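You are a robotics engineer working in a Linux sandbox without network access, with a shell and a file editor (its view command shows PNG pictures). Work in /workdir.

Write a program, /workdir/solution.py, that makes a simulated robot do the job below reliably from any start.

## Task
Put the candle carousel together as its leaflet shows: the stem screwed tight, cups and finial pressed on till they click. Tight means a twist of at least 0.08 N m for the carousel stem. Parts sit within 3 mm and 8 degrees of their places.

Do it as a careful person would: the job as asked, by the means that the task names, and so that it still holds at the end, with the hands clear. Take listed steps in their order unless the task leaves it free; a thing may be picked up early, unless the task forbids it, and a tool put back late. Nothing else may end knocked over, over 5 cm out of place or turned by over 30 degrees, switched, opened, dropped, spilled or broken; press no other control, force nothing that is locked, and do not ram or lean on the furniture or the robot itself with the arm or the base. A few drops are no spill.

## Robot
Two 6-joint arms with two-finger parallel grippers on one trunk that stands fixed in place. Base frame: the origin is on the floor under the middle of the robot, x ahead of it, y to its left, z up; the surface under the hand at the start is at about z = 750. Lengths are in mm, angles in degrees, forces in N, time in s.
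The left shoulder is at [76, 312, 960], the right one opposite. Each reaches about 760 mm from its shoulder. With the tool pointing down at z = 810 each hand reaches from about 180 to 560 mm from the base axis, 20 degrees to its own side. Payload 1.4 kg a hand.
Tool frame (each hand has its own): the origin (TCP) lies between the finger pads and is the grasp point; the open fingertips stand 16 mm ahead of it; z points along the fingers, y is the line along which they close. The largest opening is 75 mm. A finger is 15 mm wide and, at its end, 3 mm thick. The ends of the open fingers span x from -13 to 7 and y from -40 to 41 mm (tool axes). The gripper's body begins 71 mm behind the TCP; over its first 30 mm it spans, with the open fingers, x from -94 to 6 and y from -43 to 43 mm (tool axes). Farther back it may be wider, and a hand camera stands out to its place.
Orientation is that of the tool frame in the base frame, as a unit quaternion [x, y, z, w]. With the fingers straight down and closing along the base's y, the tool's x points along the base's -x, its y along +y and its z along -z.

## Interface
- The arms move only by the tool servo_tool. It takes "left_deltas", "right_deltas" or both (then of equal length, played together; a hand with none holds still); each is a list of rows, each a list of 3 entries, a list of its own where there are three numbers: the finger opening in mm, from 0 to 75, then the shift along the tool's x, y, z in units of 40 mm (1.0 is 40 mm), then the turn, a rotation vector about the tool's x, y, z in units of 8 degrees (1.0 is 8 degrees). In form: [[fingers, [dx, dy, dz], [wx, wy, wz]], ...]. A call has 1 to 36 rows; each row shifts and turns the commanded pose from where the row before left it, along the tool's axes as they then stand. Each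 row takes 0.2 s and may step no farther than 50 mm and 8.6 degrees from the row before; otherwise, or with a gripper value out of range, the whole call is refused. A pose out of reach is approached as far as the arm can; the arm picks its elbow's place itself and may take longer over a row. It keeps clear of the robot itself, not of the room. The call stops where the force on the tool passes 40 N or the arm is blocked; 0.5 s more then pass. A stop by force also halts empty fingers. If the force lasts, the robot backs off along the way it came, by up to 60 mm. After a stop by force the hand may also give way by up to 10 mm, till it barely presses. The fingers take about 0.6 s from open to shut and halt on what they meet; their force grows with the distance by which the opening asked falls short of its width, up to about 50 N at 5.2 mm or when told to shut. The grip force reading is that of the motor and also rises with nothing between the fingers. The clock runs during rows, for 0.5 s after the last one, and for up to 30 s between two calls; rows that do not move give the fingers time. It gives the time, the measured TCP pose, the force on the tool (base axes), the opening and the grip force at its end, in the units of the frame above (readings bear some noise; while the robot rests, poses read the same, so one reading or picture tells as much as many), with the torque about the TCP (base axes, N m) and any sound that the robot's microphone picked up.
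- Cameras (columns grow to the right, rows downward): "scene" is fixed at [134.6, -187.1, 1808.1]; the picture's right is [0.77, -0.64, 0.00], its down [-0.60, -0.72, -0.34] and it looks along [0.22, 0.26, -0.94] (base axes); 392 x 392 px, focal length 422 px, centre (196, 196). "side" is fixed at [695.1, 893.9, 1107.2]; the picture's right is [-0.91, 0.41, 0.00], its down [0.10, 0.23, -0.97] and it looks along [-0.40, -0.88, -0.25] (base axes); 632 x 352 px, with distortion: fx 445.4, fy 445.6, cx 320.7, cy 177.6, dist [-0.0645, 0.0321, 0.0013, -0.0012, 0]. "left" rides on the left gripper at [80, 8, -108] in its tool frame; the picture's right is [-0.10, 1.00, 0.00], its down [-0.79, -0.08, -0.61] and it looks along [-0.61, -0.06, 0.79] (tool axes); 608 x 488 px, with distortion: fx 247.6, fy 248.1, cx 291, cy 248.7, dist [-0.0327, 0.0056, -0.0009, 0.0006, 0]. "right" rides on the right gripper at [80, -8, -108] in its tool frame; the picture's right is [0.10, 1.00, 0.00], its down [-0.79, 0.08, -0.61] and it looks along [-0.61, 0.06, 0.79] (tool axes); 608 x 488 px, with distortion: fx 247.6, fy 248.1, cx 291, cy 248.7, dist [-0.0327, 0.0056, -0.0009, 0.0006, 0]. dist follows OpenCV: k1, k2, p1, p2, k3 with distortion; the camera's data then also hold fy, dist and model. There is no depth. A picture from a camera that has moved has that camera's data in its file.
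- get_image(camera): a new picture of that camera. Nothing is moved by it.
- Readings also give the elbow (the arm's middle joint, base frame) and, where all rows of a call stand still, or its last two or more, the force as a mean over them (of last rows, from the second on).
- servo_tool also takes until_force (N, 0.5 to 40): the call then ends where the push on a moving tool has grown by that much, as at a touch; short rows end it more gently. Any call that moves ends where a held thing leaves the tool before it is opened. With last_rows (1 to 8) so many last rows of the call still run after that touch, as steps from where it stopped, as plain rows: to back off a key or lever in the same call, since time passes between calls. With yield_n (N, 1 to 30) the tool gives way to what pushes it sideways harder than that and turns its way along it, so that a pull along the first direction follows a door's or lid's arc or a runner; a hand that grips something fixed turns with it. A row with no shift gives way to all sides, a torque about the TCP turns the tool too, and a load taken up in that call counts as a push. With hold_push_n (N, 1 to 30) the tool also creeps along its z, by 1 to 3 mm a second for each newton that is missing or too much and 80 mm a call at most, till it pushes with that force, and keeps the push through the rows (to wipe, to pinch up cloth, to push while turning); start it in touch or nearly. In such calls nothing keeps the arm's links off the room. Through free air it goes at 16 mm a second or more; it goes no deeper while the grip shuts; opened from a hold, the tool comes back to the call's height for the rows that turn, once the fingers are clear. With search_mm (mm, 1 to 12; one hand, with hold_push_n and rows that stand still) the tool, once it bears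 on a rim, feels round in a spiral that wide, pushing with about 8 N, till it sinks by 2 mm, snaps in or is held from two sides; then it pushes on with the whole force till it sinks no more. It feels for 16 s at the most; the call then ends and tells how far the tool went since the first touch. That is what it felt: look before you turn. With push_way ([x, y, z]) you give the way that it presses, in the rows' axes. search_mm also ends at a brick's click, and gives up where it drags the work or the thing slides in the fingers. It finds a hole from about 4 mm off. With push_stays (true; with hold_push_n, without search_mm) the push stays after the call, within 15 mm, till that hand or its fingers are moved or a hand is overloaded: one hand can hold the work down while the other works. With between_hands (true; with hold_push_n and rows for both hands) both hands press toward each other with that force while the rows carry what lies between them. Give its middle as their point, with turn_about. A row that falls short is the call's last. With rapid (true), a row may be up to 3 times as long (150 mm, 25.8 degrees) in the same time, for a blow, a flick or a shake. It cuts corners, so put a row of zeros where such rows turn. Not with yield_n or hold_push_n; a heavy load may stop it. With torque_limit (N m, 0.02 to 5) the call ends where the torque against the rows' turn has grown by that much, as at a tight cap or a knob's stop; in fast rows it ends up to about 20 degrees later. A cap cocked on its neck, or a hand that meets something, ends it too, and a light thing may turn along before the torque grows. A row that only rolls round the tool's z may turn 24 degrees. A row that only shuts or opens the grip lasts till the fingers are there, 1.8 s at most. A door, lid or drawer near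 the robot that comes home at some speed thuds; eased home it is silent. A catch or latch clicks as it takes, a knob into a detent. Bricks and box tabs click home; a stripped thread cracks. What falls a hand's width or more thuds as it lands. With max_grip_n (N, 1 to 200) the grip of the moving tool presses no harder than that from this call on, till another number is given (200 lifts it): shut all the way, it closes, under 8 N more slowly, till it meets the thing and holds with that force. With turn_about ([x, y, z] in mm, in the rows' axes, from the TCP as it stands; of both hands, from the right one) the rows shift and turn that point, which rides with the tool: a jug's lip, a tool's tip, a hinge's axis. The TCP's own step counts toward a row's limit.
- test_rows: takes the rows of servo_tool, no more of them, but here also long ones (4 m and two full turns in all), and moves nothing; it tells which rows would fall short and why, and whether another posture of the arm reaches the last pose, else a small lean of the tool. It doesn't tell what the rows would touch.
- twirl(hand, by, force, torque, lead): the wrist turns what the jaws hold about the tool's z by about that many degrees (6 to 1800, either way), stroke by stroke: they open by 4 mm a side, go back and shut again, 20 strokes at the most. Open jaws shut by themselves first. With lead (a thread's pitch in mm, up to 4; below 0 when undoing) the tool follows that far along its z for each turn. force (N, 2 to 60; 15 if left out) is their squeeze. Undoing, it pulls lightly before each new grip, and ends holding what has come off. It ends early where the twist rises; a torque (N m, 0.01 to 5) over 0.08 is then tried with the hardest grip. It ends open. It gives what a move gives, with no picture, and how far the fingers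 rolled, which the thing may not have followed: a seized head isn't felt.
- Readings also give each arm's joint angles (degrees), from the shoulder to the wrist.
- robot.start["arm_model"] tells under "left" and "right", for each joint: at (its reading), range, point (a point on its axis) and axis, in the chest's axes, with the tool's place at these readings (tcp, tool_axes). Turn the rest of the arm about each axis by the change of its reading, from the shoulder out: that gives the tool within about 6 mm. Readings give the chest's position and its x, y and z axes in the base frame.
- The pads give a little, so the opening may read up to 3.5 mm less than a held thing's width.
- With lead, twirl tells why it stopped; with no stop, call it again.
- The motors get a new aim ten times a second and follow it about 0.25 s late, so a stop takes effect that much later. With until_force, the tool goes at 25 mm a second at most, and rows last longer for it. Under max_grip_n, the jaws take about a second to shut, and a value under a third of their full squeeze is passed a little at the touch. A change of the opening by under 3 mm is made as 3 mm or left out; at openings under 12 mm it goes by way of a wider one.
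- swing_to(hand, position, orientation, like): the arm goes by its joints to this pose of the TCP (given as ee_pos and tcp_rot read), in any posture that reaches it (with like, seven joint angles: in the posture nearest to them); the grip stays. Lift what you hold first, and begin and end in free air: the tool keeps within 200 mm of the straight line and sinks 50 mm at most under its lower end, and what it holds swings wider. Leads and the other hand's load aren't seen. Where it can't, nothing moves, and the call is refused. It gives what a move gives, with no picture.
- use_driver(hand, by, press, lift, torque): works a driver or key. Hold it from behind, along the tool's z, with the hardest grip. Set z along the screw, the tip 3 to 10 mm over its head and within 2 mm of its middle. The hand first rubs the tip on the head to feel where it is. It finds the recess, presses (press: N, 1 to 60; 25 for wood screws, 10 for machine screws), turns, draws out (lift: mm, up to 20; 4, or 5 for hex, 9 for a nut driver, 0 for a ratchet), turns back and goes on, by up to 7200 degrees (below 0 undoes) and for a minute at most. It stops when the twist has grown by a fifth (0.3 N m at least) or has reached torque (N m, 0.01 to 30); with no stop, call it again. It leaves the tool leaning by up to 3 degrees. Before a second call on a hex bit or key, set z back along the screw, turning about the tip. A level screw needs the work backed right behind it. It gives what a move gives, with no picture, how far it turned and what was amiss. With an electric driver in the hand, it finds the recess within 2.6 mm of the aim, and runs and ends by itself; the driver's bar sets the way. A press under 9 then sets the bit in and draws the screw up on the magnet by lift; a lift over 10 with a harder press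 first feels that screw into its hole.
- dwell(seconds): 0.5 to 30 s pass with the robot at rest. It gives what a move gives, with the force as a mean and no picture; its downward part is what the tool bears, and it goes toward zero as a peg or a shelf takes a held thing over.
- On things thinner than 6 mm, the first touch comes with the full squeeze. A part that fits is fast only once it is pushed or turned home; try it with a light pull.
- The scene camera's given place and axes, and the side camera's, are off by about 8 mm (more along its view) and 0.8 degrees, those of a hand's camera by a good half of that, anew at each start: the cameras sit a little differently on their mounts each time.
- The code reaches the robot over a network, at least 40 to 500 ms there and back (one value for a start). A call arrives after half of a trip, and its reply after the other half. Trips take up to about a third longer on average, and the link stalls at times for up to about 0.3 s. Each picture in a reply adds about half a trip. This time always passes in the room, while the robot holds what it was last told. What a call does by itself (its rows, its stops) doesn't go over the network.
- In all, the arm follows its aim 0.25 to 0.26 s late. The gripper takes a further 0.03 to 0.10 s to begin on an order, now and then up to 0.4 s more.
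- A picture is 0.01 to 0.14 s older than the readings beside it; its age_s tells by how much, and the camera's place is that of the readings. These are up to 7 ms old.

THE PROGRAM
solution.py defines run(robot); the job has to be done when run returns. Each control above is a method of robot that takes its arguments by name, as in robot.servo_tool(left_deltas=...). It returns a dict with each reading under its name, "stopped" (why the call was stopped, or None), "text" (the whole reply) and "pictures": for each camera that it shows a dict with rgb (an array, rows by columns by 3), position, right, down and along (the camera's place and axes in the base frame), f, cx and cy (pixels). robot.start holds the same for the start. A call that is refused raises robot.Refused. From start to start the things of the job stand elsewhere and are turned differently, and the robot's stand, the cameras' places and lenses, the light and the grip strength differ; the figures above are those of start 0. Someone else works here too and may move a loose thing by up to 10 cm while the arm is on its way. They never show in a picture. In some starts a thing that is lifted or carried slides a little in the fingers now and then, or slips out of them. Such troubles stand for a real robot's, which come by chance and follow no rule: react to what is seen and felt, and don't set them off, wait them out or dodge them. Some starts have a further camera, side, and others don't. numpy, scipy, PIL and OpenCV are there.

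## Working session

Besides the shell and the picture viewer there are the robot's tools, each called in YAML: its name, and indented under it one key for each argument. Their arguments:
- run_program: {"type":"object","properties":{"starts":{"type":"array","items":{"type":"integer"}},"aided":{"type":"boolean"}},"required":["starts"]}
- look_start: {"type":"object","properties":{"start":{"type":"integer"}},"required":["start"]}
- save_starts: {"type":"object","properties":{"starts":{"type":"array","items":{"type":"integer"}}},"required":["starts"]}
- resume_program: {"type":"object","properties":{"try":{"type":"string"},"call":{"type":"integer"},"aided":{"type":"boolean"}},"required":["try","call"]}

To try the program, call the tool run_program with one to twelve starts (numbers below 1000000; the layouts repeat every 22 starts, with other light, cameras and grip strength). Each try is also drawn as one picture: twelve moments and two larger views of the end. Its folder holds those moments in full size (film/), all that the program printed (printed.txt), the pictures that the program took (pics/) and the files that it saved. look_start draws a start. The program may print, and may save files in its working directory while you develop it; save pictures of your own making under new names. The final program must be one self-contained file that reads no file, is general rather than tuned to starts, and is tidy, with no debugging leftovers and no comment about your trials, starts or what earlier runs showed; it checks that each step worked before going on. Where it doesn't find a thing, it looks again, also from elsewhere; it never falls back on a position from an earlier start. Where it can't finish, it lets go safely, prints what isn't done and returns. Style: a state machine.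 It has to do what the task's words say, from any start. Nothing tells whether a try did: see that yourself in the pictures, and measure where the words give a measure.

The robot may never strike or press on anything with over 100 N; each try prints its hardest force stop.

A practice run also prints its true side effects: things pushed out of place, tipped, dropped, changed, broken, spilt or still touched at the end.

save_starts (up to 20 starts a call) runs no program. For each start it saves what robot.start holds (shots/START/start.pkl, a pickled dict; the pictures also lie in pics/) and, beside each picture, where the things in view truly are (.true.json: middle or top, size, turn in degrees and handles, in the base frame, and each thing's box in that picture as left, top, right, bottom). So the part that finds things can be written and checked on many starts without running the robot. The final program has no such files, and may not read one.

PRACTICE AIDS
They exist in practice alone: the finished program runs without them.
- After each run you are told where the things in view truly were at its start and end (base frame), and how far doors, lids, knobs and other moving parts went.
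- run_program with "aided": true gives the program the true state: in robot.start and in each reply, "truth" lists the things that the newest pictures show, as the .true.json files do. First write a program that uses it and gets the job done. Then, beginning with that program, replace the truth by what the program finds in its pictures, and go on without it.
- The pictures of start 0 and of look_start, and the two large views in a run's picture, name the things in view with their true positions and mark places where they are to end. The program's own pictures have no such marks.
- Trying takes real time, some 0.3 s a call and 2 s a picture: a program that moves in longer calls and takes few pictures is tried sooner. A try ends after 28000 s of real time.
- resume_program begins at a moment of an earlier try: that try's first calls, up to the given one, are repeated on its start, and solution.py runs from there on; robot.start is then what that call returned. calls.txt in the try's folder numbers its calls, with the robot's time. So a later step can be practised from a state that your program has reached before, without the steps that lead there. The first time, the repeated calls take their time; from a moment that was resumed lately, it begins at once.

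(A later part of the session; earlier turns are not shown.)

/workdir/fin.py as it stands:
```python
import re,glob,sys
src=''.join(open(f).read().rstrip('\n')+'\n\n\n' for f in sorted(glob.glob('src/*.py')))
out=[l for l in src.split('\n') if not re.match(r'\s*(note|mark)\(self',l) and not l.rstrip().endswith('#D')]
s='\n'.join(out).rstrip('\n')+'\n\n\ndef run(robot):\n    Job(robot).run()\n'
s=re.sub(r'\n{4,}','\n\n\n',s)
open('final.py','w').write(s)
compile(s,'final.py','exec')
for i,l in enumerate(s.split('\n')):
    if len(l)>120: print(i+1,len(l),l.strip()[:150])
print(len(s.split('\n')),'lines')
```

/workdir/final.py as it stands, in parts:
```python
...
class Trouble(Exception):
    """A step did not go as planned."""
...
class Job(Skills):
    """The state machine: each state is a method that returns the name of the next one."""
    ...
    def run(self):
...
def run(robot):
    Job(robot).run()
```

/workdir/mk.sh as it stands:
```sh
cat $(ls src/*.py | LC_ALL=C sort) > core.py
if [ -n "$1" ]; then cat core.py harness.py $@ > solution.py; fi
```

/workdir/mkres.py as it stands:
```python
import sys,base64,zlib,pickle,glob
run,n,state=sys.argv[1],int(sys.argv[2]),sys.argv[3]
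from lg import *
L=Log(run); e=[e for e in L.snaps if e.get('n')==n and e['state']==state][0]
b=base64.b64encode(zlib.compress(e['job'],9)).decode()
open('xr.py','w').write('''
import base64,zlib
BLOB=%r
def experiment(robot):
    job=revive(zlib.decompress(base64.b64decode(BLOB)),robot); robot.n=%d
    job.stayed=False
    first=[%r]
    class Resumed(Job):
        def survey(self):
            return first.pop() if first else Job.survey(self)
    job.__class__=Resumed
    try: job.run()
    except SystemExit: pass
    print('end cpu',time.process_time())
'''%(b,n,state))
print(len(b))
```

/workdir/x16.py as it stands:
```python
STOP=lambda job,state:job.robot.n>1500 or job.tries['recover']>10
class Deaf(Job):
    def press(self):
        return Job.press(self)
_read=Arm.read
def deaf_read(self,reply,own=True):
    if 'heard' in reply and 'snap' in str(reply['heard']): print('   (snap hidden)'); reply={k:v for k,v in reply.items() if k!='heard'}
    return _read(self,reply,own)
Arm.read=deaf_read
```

```bash
cd /workdir; cut -c1-150 runs/047_start126/out.txt
```

```text
795 > survey cpu 0
795 > choose cpu 0
795 choose finial [ 381. -231.  760.] 89 r c34 l-87 a10 17/10>165/9 [320.  73. 758.] 114 
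795 > sight cpu 17
799  target finial 0.76 [-2.4  4.9  0.3  0.1  0.   1.6] T [379, -238, 758] -171 90 P [518, 51] -82
799 > grasp cpu 19
801 anchor trimmings board 0.67 [ 2.4  4.1 -0.8 -0.3 -0.   0.3] 
801 anchor plinth 0.75 [-0.6  1.2 -2.  -0.5 -0.5  0.4] 
801  above 0.74 [-0.2 -1.6 -0.9 -0.  -0.  -0. ] T [379, -238, 758] -171 90 P [518, 51] -82
806 grip 30.0 12.4 
807 > carry cpu 20
808 > lay cpu 20
815 laid 0.54 [ 2.2  6.   4.1  0.4 29.6  0. ] 
818 > choose cpu 20
818 choose finial [323.  66. 758.] 90 l c45 l-59 a13 90/30>-31/59 seat 45 
818 > sight cpu 21
822  target finial 0.74 [ 2.1 -7.2  2.3  0.4  0.  -2. ] T [331, 53, 758] 177 90 P [518, 51] -82
822 > grasp cpu 22
824  above 0.77 [-1.3 -1.6  1.7 -1.   0.  -0.1] T [331, 53, 758] 177 90 P [518, 51] -82
829 grip 14.9 49.9 
830 > carry cpu 22
831 > watch cpu 22
834 gauge m [0.63 0.78 0.55] miss [-2.06  0.78 16.14] lean [-1.49  1.05] own [ 0.3 -1.   0.4] tilt [0.1, 0.4] T [518, 51, 933] 156 4 P [518, 51] -82
839 trim 0.15 [ 0.45 -0.09 13.96] 
843 gauge m [0.62 0.81 0.58] miss [ 0.33 -0.54  9.61] lean [-1.25  1.  ] own [-1.1  1.2 -3. ] tilt [0.2, 0.3] T [520, 49, 926] 156 3 P [518, 51] -82
846 gauge m [0.62 0.81 0.57] miss [ 0.5  -0.54  9.52] lean [-1.33  1.07] own [-1.1  0.8 -2.4] tilt [0.3, 0.3] T [520, 49, 926] 156 3 P [519, 51] -82
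850 gauge m [0.6  0.82 0.51] miss [ 3.07 -1.53 19.79] lean [-1.79  1.5 ] own [ 2.5 -0.9  2.8] tilt [0.7, 0.2] T [523, 48, 936] 156 4 P [519, 51] -82
852 trim 0.23 [-0.25  0.46 15.49] 
856 gauge m [0.64 0.81 0.56] miss [-2.65  1.8   1.39] lean [ 2.14 -0.85] own [-0.7  0.2 -1.2] tilt [0.2, 0.3] T [518, 51, 918] 156 1 P [519, 51] -82
856 > press cpu 29
857 press 13 [-1.62  1.22  1.18] None snap 
857 > release cpu 29
Fitted: finial
860 > choose cpu 29
860 > review cpu 29
867 check tree 0.76 108 [-1.3 -1.1  2.3  0.5 -0.1 -0. ] T [528, -19, 799] -71 0 P [519, 51] -82
867 check tree 0.85 119 [ 0.1 -1.4  0.8  0.5  0.1  0. ] T [509, 119, 799] -20 0 P [519, 51] -82
867 check candle 0.73 66 [ 0.6 -0.5 -0.4 -0.3  0.9 -0. ] T [573, 9, 815] 58 0 P [519, 51] -82
867 check candle 0.79 60 [-0.2 -2.   0.3  0.2  0.9 -0. ] T [560, 104, 815] 60 0 P [519, 51] -82
867 check candle 0.81 142 [ 0.1 -0.7  1.   0.6 -0.   0. ] T [478, -4, 815] 51 0 P [519, 51] -82
867 check candle 0.87 140 [ 0.1 -1.5  0.7 -0.5 -0.2  0. ] T [464, 92, 815] 119 0 P [519, 51] -82
The carousel is put together.
end cpu 33.514437448
```

```bash
cd /workdir; export OMP_NUM_THREADS=1; python mkres.py 045_start131 792 choose; sh mk.sh aid.py x16.py xr.py
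```

```text
32800
```

resume_program:
  try: "045_start131"
  call: 792
  aided: true

```text
start 131: the program ran to its end; ended at 2005 s after 84 calls; force stops 0; side effects: none; picture: runs/048_start131/film.png
truly, at the start (base frame, mm): carousel plinth middle [516.0, -51.0, 766.0], turned -85.0 degrees; carousel candle middle [422.0, 225.0, 798.0], turned 90.0 degrees; carousel candle middle [512.0, 225.0, 798.0], turned 90.0 degrees; carousel candle middle [422.0, 275.0, 798.0], turned 90.0 degrees; carousel candle middle [512.0, 275.0, 798.0], turned 90.0 degrees; wooden fir tree middle [487.0, -374.0, 795.0], turned -169.0 degrees; wooden fir tree middle [352.0, -277.0, 763.0], turned -89.0 degrees; vane wheel middle [473.0, -223.0, 776.0], turned 177.0 degrees; candle cup middle [377.0, 113.0, 766.0], turned 130.0 degrees; candle cup middle [473.0, 109.0, 780.0], turned 93.0 degrees; candle cup middle [427.0, 170.0, 780.0], turned 90.0 degrees; candle cup middle [507.0, 170.0, 780.0], turned 90.0 degrees; carousel stem middle [427.0, -375.0, 836.0], turned -90.0 degrees; finial middle [507.0, -325.0, 781.0], turned -90.0 degrees; blue gym shorts middle [370.0, 648.0, 785.0], its own corners (two of the hem, then the upper outer ends) [[401.0, 691.0, 755.0], [303.0, 671.0, 755.0], [304.0, 709.0, 774.0], [380.0, 758.0, 756.0]], the middle of its top edge [284.0, 646.0, 807.0], 21% lying open; shallow washing basket middle [360.0, 640.0, 772.0], turned 0.0 degrees
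truly, at the end (base frame, mm): carousel plinth middle [500.0, -49.0, 766.0], turned -84.0 degrees; carousel candle middle [553.0, -91.0, 815.0], turned 84.0 degrees; carousel candle middle [458.0, -102.0, 815.0], turned 57.0 degrees; carousel candle middle [447.0, -7.0, 815.0], turned 56.0 degrees; carousel candle middle [543.0, 4.0, 815.0], turned 51.0 degrees; wooden fir tree middle [508.0, -119.0, 799.0], turned -173.0 degrees; wooden fir tree middle [493.0, 21.0, 799.0], turned 70.0 degrees; vane wheel middle [501.0, -49.0, 891.0], turned -164.0 degrees; candle cup middle [458.0, -102.0, 784.0], turned 90.0 degrees; candle cup middle [553.0, -91.0, 784.0], turned 103.0 degrees; candle cup middle [447.0, -7.0, 784.0], turned 57.0 degrees; candle cup middle [542.0, 4.0, 784.0], turned 76.0 degrees; carousel stem middle [500.0, -49.0, 841.0], turned -14.0 degrees; finial middle [500.0, -49.0, 917.0], turned -69.0 degrees; trimmings board middle [467.0, -295.0, 762.0], turned 180.0 degrees; blue gym shorts middle [370.0, 648.0, 785.0], its own corners (two of the hem, then the upper outer ends) [[401.0, 691.0, 755.0], [303.0, 671.0, 755.0], [304.0, 709.0, 774.0], [380.0, 758.0, 756.0]], the middle of its top edge [284.0, 646.0, 807.0], 21% lying open
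```

```bash
cd /workdir; cut -c1-170 runs/048_start131/out.txt
```

```text
792 > survey cpu 0
792 > choose cpu 0
792 choose finial [ 505. -328.  779.] 0 r c29 l-19 a10 -20/19>34/19 seat 29 
792 > sight cpu 2
797 anchor trimmings board 0.95 [-0.4 -1.1 -1.   0.1  0.2  0.3] 
797  target finial 0.79 [-0.2 -1.1 -0.2 -0.   0.   0. ] T [507, -325, 781] -90 0 P [502, -47] -85
797 > grasp cpu 5
799 anchor trimmings board 0.9 [-0.1 -3.7 -0.1  0.1  0.1 -0.5] 
799  above 0.52 [-0.3 -2.9 -0.4 -0.   0.   0. ] T [507, -325, 781] -90 0 P [502, -47] -85
807 grip 14.8 58.7 
808 > carry cpu 5
809 > watch cpu 5
812 gauge m [0.55 0.73 0.26] miss [-3.17  8.26 25.35] lean [-1.86  1.11] own [ 2.2 -0.9  1.6] tilt [0.7, 0.2] T [501, -42, 943] -76 2 P [502, -47] -85
815 gauge m [0.49 0.74 0.45] miss [ 4.4   1.27 23.01] lean [ -0.64 -12.33] own [-1.3  1.6  1.2] tilt [0.3, 0.1] T [507, -52, 939] -76 2 P [502, -47] -85
815 > carry cpu 10
817 > lay cpu 10
818 > carry cpu 10
819 > lay cpu 11
823 laid 0.45 [ 0.2 -0.2  3.6  0.4 -0.1 29.8] 
826 > choose cpu 11
826 choose finial [321.  60. 763.] 0 r c29 l19 a10 140/19>-36/19 seat 29 
826 > sight cpu 13
829 anchor candle board 0.43 [ 2.1 -0.   0.8 -0.1  0.   0.3] 
829  target finial 0.74 [-0.   0.9  2.  -0.1  0.1 -0. ] T [318, 61, 765] -60 0 P [502, -47] -85
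829 > grasp cpu 14
831  above 0.81 [-0.6  0.7  0.1  0.1  0.1  0. ] T [318, 61, 765] -60 0 P [502, -47] -85
838 grip 14.8 59.2 
839 > carry cpu 15
840 > watch cpu 15
843 gauge m [0.71 0.77 0.66] miss [ 2.85 -2.8  27.06] lean [-3.17 -1.02] own [-1.3  3.2 -0.8] tilt [0.2, 0.7] T [505, -50, 944] -66 3 P [502, -47] -85
848 trim 0.06 [ 0.6   0.3  16.39] 
852 gauge m [0.73 0.8  0.64] miss [-1.3   0.07  1.36] lean [-0.82 -1.17] own [-0.6 -0.8 -1.3] tilt [0.4, 0.5] T [502, -47, 918] -65 1 P [502, -47] -85
852 > press cpu 19
853 press 13 [-0.85 -0.03  1.75] None None 
   (snap hidden)
854 press 17 [-0.36  0.23  0.95] None None 
855 press 21 [-0.41  0.19  0.44] None None 
857 gauge m [0.73 0.8  0.66] miss [-0.51  0.66 -0.28] lean [ 0.17 -0.58] own [ 0.3 -0.1 -0.2] tilt [0.3, 0.5] T [503, -47, 917] -66 1 P [502, -47] -85
861 gauge m [0.71 0.8  0.63] miss [-0.81  0.33 -0.31] lean [2.24 0.38] own [-1.9 -0.6  1.4] tilt [0.2, 0.5] T [500, -49, 917] -68 1 P [500, -49] -84
861 > press cpu 20
862 press 13 [-0.9   0.22 -1.92] None None 
863 press 17 [-0.92  0.17 -2.14] None None 
864 press 21 [-0.67 -0.05 -1.94] None None 
865 press 25 [-0.72 -0.15 -2.37] None None 
865 > release cpu 20
Fitted: finial
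868 > choose cpu 20
868 > review cpu 20
875 check tree 0.76 118 [ 0.5 -2.1 -0.5  0.9 -0.4  0. ] T [508, -119, 799] -173 0 P [500, -49] -84
875 check tree 0.81 122 [-0.  -0.4 -0.3  0.5  0.4 -0. ] T [493, 21, 799] 70 0 P [500, -49] -84
875 check candle 0.7 66 [ 0.9 -1.1 -0.6 -0.4  1.6 -0. ] T [553, -91, 815] 84 0 P [500, -49] -84
875 check candle 0.7 70 [ 0.  -1.4  0.1 -0.2  0.7 -0. ] T [543, 4, 815] 51 0 P [500, -49] -84
875 check candle 0.8 134 [ 0.9 -2.  -0.7  0.3 -0.   0. ] T [458, -102, 815] 57 0 P [500, -49] -84
875 check candle 0.85 139 [ 1.3 -1.6 -0.6  0.5 -1.1 -0. ] T [447, -7, 815] 56 0 P [500, -49] -84
The carousel is put together.
end cpu 25.600227262
```

```bash
cd /workdir; cat > x17.py <<'E'
STOP=lambda job,state:job.robot.n>400
class Quitter(Job):
    def watch(self):
        return 'give_up'
    def carry(self):
        if self.tries['give_up']: raise Trouble('test: no place')
        if self.tries['carry']==1: return 'give_up'
        return Job.carry(self)
def experiment(robot):
    try: Quitter(robot).run()
    except SystemExit: pass
    print('end cpu',time.process_time())
E
sh mk.sh aid.py x17.py; python fin.py; diff final_v1.py final.py
```

```text
2387 lines
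1083,1084c1083,1085
<         for skew, tilt, ahead in itertools.product(range(0, 360, 15), range(-20, 51, 10), (10, 13)):
<             axes, point = tool_axes(skew, tilt).T @ turn(Y * tipped), np.array([-1.0, 0, ahead])
---
>         points = ((0, 0, 10), (0, 0, 13), (-3, 0, 10), (3, 0, 10))
>         for skew, tilt, point in itertools.product(range(0, 360, 15), range(-20, 51, 10), np.array(points, float)):
>             axes = tool_axes(skew, tilt).T @ turn(Y * tipped)
1090c1091
<                 cost = 2.5 * (ahead - 9) + 6 * np.sin(np.radians(2 * skew)) ** 2
---
>                 cost = 2.5 * (point[2] - 9) + abs(point[0]) + 6 * np.sin(np.radians(2 * skew)) ** 2
1237,1239c1238,1242
<         """The pose, raised if it has the part a little sunk into what it rests on."""
<         sunk = self.ground(apply(at, kind.middle)) - apply(at, kind.points)[:, 2].min()
<         return shifted(at, sunk * Z) if 0 < sunk < 7 else at
---
>         """The pose, raised if the part is a little sunk into the ground, lowered if it lies on nothing."""
>         points = apply(at, kind.points)
>         sunk = self.ground(apply(at, kind.middle)) - points[:, 2].min()
>         afloat = max((points[:, 2] - self.ground(points)).min() - 2, 0) * (at[2, 2] < 0.9)
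>         return shifted(at, (sunk if 0 < sunk < 7 else -afloat) * Z)
1477,1478c1480,1482
<         blind = cdist(sight, self.obstacles[:, :3]).min() < 10
<         return 25 * np.exp(-gap / 3) + 3 * np.exp(-gap / 10) + 6 * blind if gap >= 0.5 else np.inf
---
>         blind, points = cdist(sight, self.obstacles[:, :3]).min() < 10, apply(tool, hand.points)
>         edgy = (self.scene.ground(points, 2.5) - points[:, 2]).max() > Scene.GRAZE + self.scene.slack
>         return 25 * np.exp(-gap / 3) + 3 * np.exp(-gap / 10) + 6 * blind + 50 * edgy if gap >= 0.5 else np.inf
1670c1674
<         self.doubted, self.twists, self.misses, self.needed = [], [], [], SURE
---
>         self.doubted, self.twists, self.misses, self.needed, self.stayed = [], [], [], SURE, False
1722a1727,1735
>     def touch_down(self, step, count, under=np.inf):
>         """Lowers the working hand step by step till it comes to rest under a height."""
>         arm = self.arm
>         for _ in range(count):
>             before = arm.tool[2, 3]
>             arm.lower(self.move.hold.point, step, free=False)
>             if before - arm.tool[2, 3] < 0.3 * step and arm.tool[2, 3] < under:
>                 break
> 
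1799c1812
<         if fit.match > SURE:
---
>         if fit.match > SURE and angle_between(fit.pose[:3, 2], Z) < 2:
1848a1862,1865
>     def entered(self, miss, play=3.5):
>         """Whether a part so far from its seat is on its pin or in its socket."""
>         return miss[2] < self.step.entry - 1.8 and length(miss[:2]) < play
> 
1985c2002,2004
<         raise Trouble('the plinth is not seen')
---
>         print('relocate: the plinth is not seen')
>         self.tries['in vain'] += 1
>         return 'recover' if self.tries['in vain'] < 2 else 'give_up'
2003c2022
<         self.tries['entry'] = self.tries['widen'] = 0
---
>         self.tries['entry'] = self.tries['pull'] = self.tries['widen'] = 0
2091c2110
<         point, place = self.move.hold.point, self.aligned(self.move.place, at[:3, 3], at[:3, 2])
---
>         place = self.aligned(self.move.place, at[:3, 3], at[:3, 2])
2093,2097c2112
<         for _ in range(12):
<             before = arm.tool[2, 3]
<             arm.lower(point, 4, free=False)
<             if before - arm.tool[2, 3] < 1.2 and arm.tool[2, 3] < place[2, 3] + 4:
<                 break
---
>         self.touch_down(4, 12, place[2, 3] + 4)
2121c2136
<         """Brings the part upright and right over its seat."""
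---
>         """Brings the part upright and right over its seat, unless it has stayed on its pin while the hand pulled."""
2123c2138
<         for _ in range(5):
---
>         for look in range(5):
2124a2140,2143
>             pulled = self.step.finish == 'press' and self.tries['entry'] > 0 and look == 0
>             self.stayed = pulled and self.entered(miss, 9)
>             if self.stayed:
>                 return 'press'
2155c2174
<             if arm.clicked or miss[2] < step.entry - 1.8 and length(miss[:2]) < 3.5:
---
>             if arm.clicked or self.entered(miss):
2190c2209
<         """Presses harder and harder till the part clicks."""
---
>         """Presses harder and harder till the part clicks. A click between two calls isn't heard: a pull tells."""
2192c2211,2212
<         for force in (13, 17, 21, 25, 29):
---
>         most = 25 if self.stayed else 29 if self.tries['pull'] else 21
>         for force in range(13, most + 1, 4):
2195,2198c2215,2219
<             arm.push(point, force, 1.5 * (force > 24), then=2)
<         if not arm.clicked:
<             raise Trouble('the ' + self.step.kind.name + ' does not click')
<         return 'release'
---
>             arm.push(point, force, 1.5 * (force > 24 and not self.stayed), then=2)
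>         if arm.clicked or self.stayed:
>             return 'release'
>         self.tries.update(('entry', 'pull'))
>         return self.back_off(self.gauge())
2349c2370
<         """Puts down what the hand has, and takes the hands away."""
---
>         """Puts down what the hand has, on a free place or else right where it is, and takes the hands away."""
2351,2353c2372,2377
<             self.tries['entry'] = 8
<             self.carry()
<             self.lay()
---
>             if self.tries['give_up'] == 1:
>                 self.tries['entry'] = 8
>                 self.carry()
>                 self.lay()
>             elif self.tries['give_up'] == 2:
>                 self.touch_down(8, 40)
```

```bash
cd /workdir; python - <<'E'
import glob,re,numpy as np
out=[]
for f in sorted(glob.glob('runs/04[0-7]_*/out.txt')+glob.glob('runs/03[89]_*/out.txt')):
    kind=None; landed=False; prev=None
    for l in open(f):
        m=re.match(r'\d+ choose ([a-z ]+?) \[',l)
        if m: kind=m.group(1); landed=False
        if re.match(r'\d+ trim',l): landed=True; prev=None; continue
        if re.match(r'\d+ > (press|sink|release)',l): landed=False
        m=re.match(r'(\d+) (gauge|hover|landed) .*miss \[([^\]]*)\]',l)
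        if m and landed:
            n=int(m.group(1)); z=float(m.group(3).split()[2])
            if prev and n-prev[0]>=4 and kind in('cup','finial'):
                out.append((kind,prev[1],z,f[5:18],n)); landed=False
            prev=(n,z)
for k in('cup','finial'):
    o=sorted((x for x in out if x[0]==k),key=lambda x:x[2]); print(k,len(o),o[:6])
E
```

```text
cup 24 [('cup', 6.9, 8.36, '040_start110/', 341), ('cup', 6.91, 9.13, '040_start110/', 389), ('cup', 6.82, 9.27, '038_start122/', 343), ('cup', 4.94, 10.38, '040_start111/', 355), ('cup', 5.42, 11.02, '038_start102/', 411), ('cup', 7.09, 11.47, '040_start115/', 372)]
finial 7 [('finial', 9.7, 15.96, '038_start101/', 731), ('finial', 9.03, 17.71, '046_start126/', 858), ('finial', 8.83, 18.2, '040_start118/', 755), ('finial', 8.9, 19.09, '046_start126/', 872), ('finial', 10.41, 19.31, '038_start106/', 862), ('finial', 9.52, 19.79, '047_start126/', 850)]
```

run_program:
  starts: [5]
  aided: true

```text
start 5: the program ran to its end; ended at 165 s after 55 calls; force stops 0; side effects: none; picture: runs/049_start5/film.png
truly, at the start (base frame, mm): carousel plinth middle [484.0, 100.0, 766.0], turned -90.0 degrees; carousel candle middle [428.0, 375.0, 798.0], turned 88.0 degrees; carousel candle middle [518.0, 372.0, 798.0], turned 88.0 degrees; carousel candle middle [429.0, 425.0, 798.0], turned 88.0 degrees; carousel candle middle [519.0, 422.0, 798.0], turned 88.0 degrees; wooden fir tree middle [522.0, -169.0, 795.0], turned -98.0 degrees; wooden fir tree middle [427.0, -175.0, 795.0], turned -90.0 degrees; vane wheel middle [467.0, -77.0, 776.0], turned -14.0 degrees; candle cup middle [404.0, 242.0, 780.0], turned 67.0 degrees; candle cup middle [476.0, 218.0, 766.0], turned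 9.0 degrees; candle cup middle [400.0, 309.0, 780.0], turned -176.0 degrees; candle cup middle [486.0, 328.0, 780.0], turned 130.0 degrees; carousel stem middle [427.0, -225.0, 836.0], turned -90.0 degrees; finial middle [465.0, -187.0, 774.0], turned 35.0 degrees; candle board middle [472.0, 344.0, 767.0], turned -2.0 degrees; trimmings board middle [467.0, -145.0, 762.0], turned -180.0 degrees
truly, at the end (base frame, mm): carousel plinth middle [484.0, 100.0, 766.0], turned -90.0 degrees; carousel candle middle [428.0, 375.0, 798.0], turned 88.0 degrees; carousel candle middle [518.0, 372.0, 798.0], turned 88.0 degrees; carousel candle middle [429.0, 425.0, 798.0], turned 88.0 degrees; carousel candle middle [519.0, 422.0, 798.0], turned 88.0 degrees; wooden fir tree middle [522.0, -169.0, 795.0], turned -98.0 degrees; wooden fir tree middle [427.0, -175.0, 795.0], turned -90.0 degrees; vane wheel middle [467.0, -77.0, 776.0], turned -14.0 degrees; candle cup middle [404.0, 242.0, 780.0], turned 67.0 degrees; candle cup middle [476.0, 218.0, 766.0], turned 9.0 degrees; candle cup middle [400.0, 309.0, 780.0], turned -176.0 degrees; candle cup middle [486.0, 328.0, 780.0], turned 130.0 degrees; carousel stem middle [411.0, -229.0, 836.0], turned -90.0 degrees; finial middle [464.0, -186.0, 774.0], turned 124.0 degrees; candle board middle [472.0, 344.0, 767.0], turned -2.0 degrees; trimmings board middle [467.0, -145.0, 762.0], turned 180.0 degrees
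```

```bash
cd /workdir; python fin.py; cp final.py solution.py; cp final.py final_v2.py; md5sum solution.py; grep -n "note(\|mark(\|#D" solution.py
```

```text
2387 lines
df8b0ecc3514d6afff4d86f548a43bfc  solution.py
```

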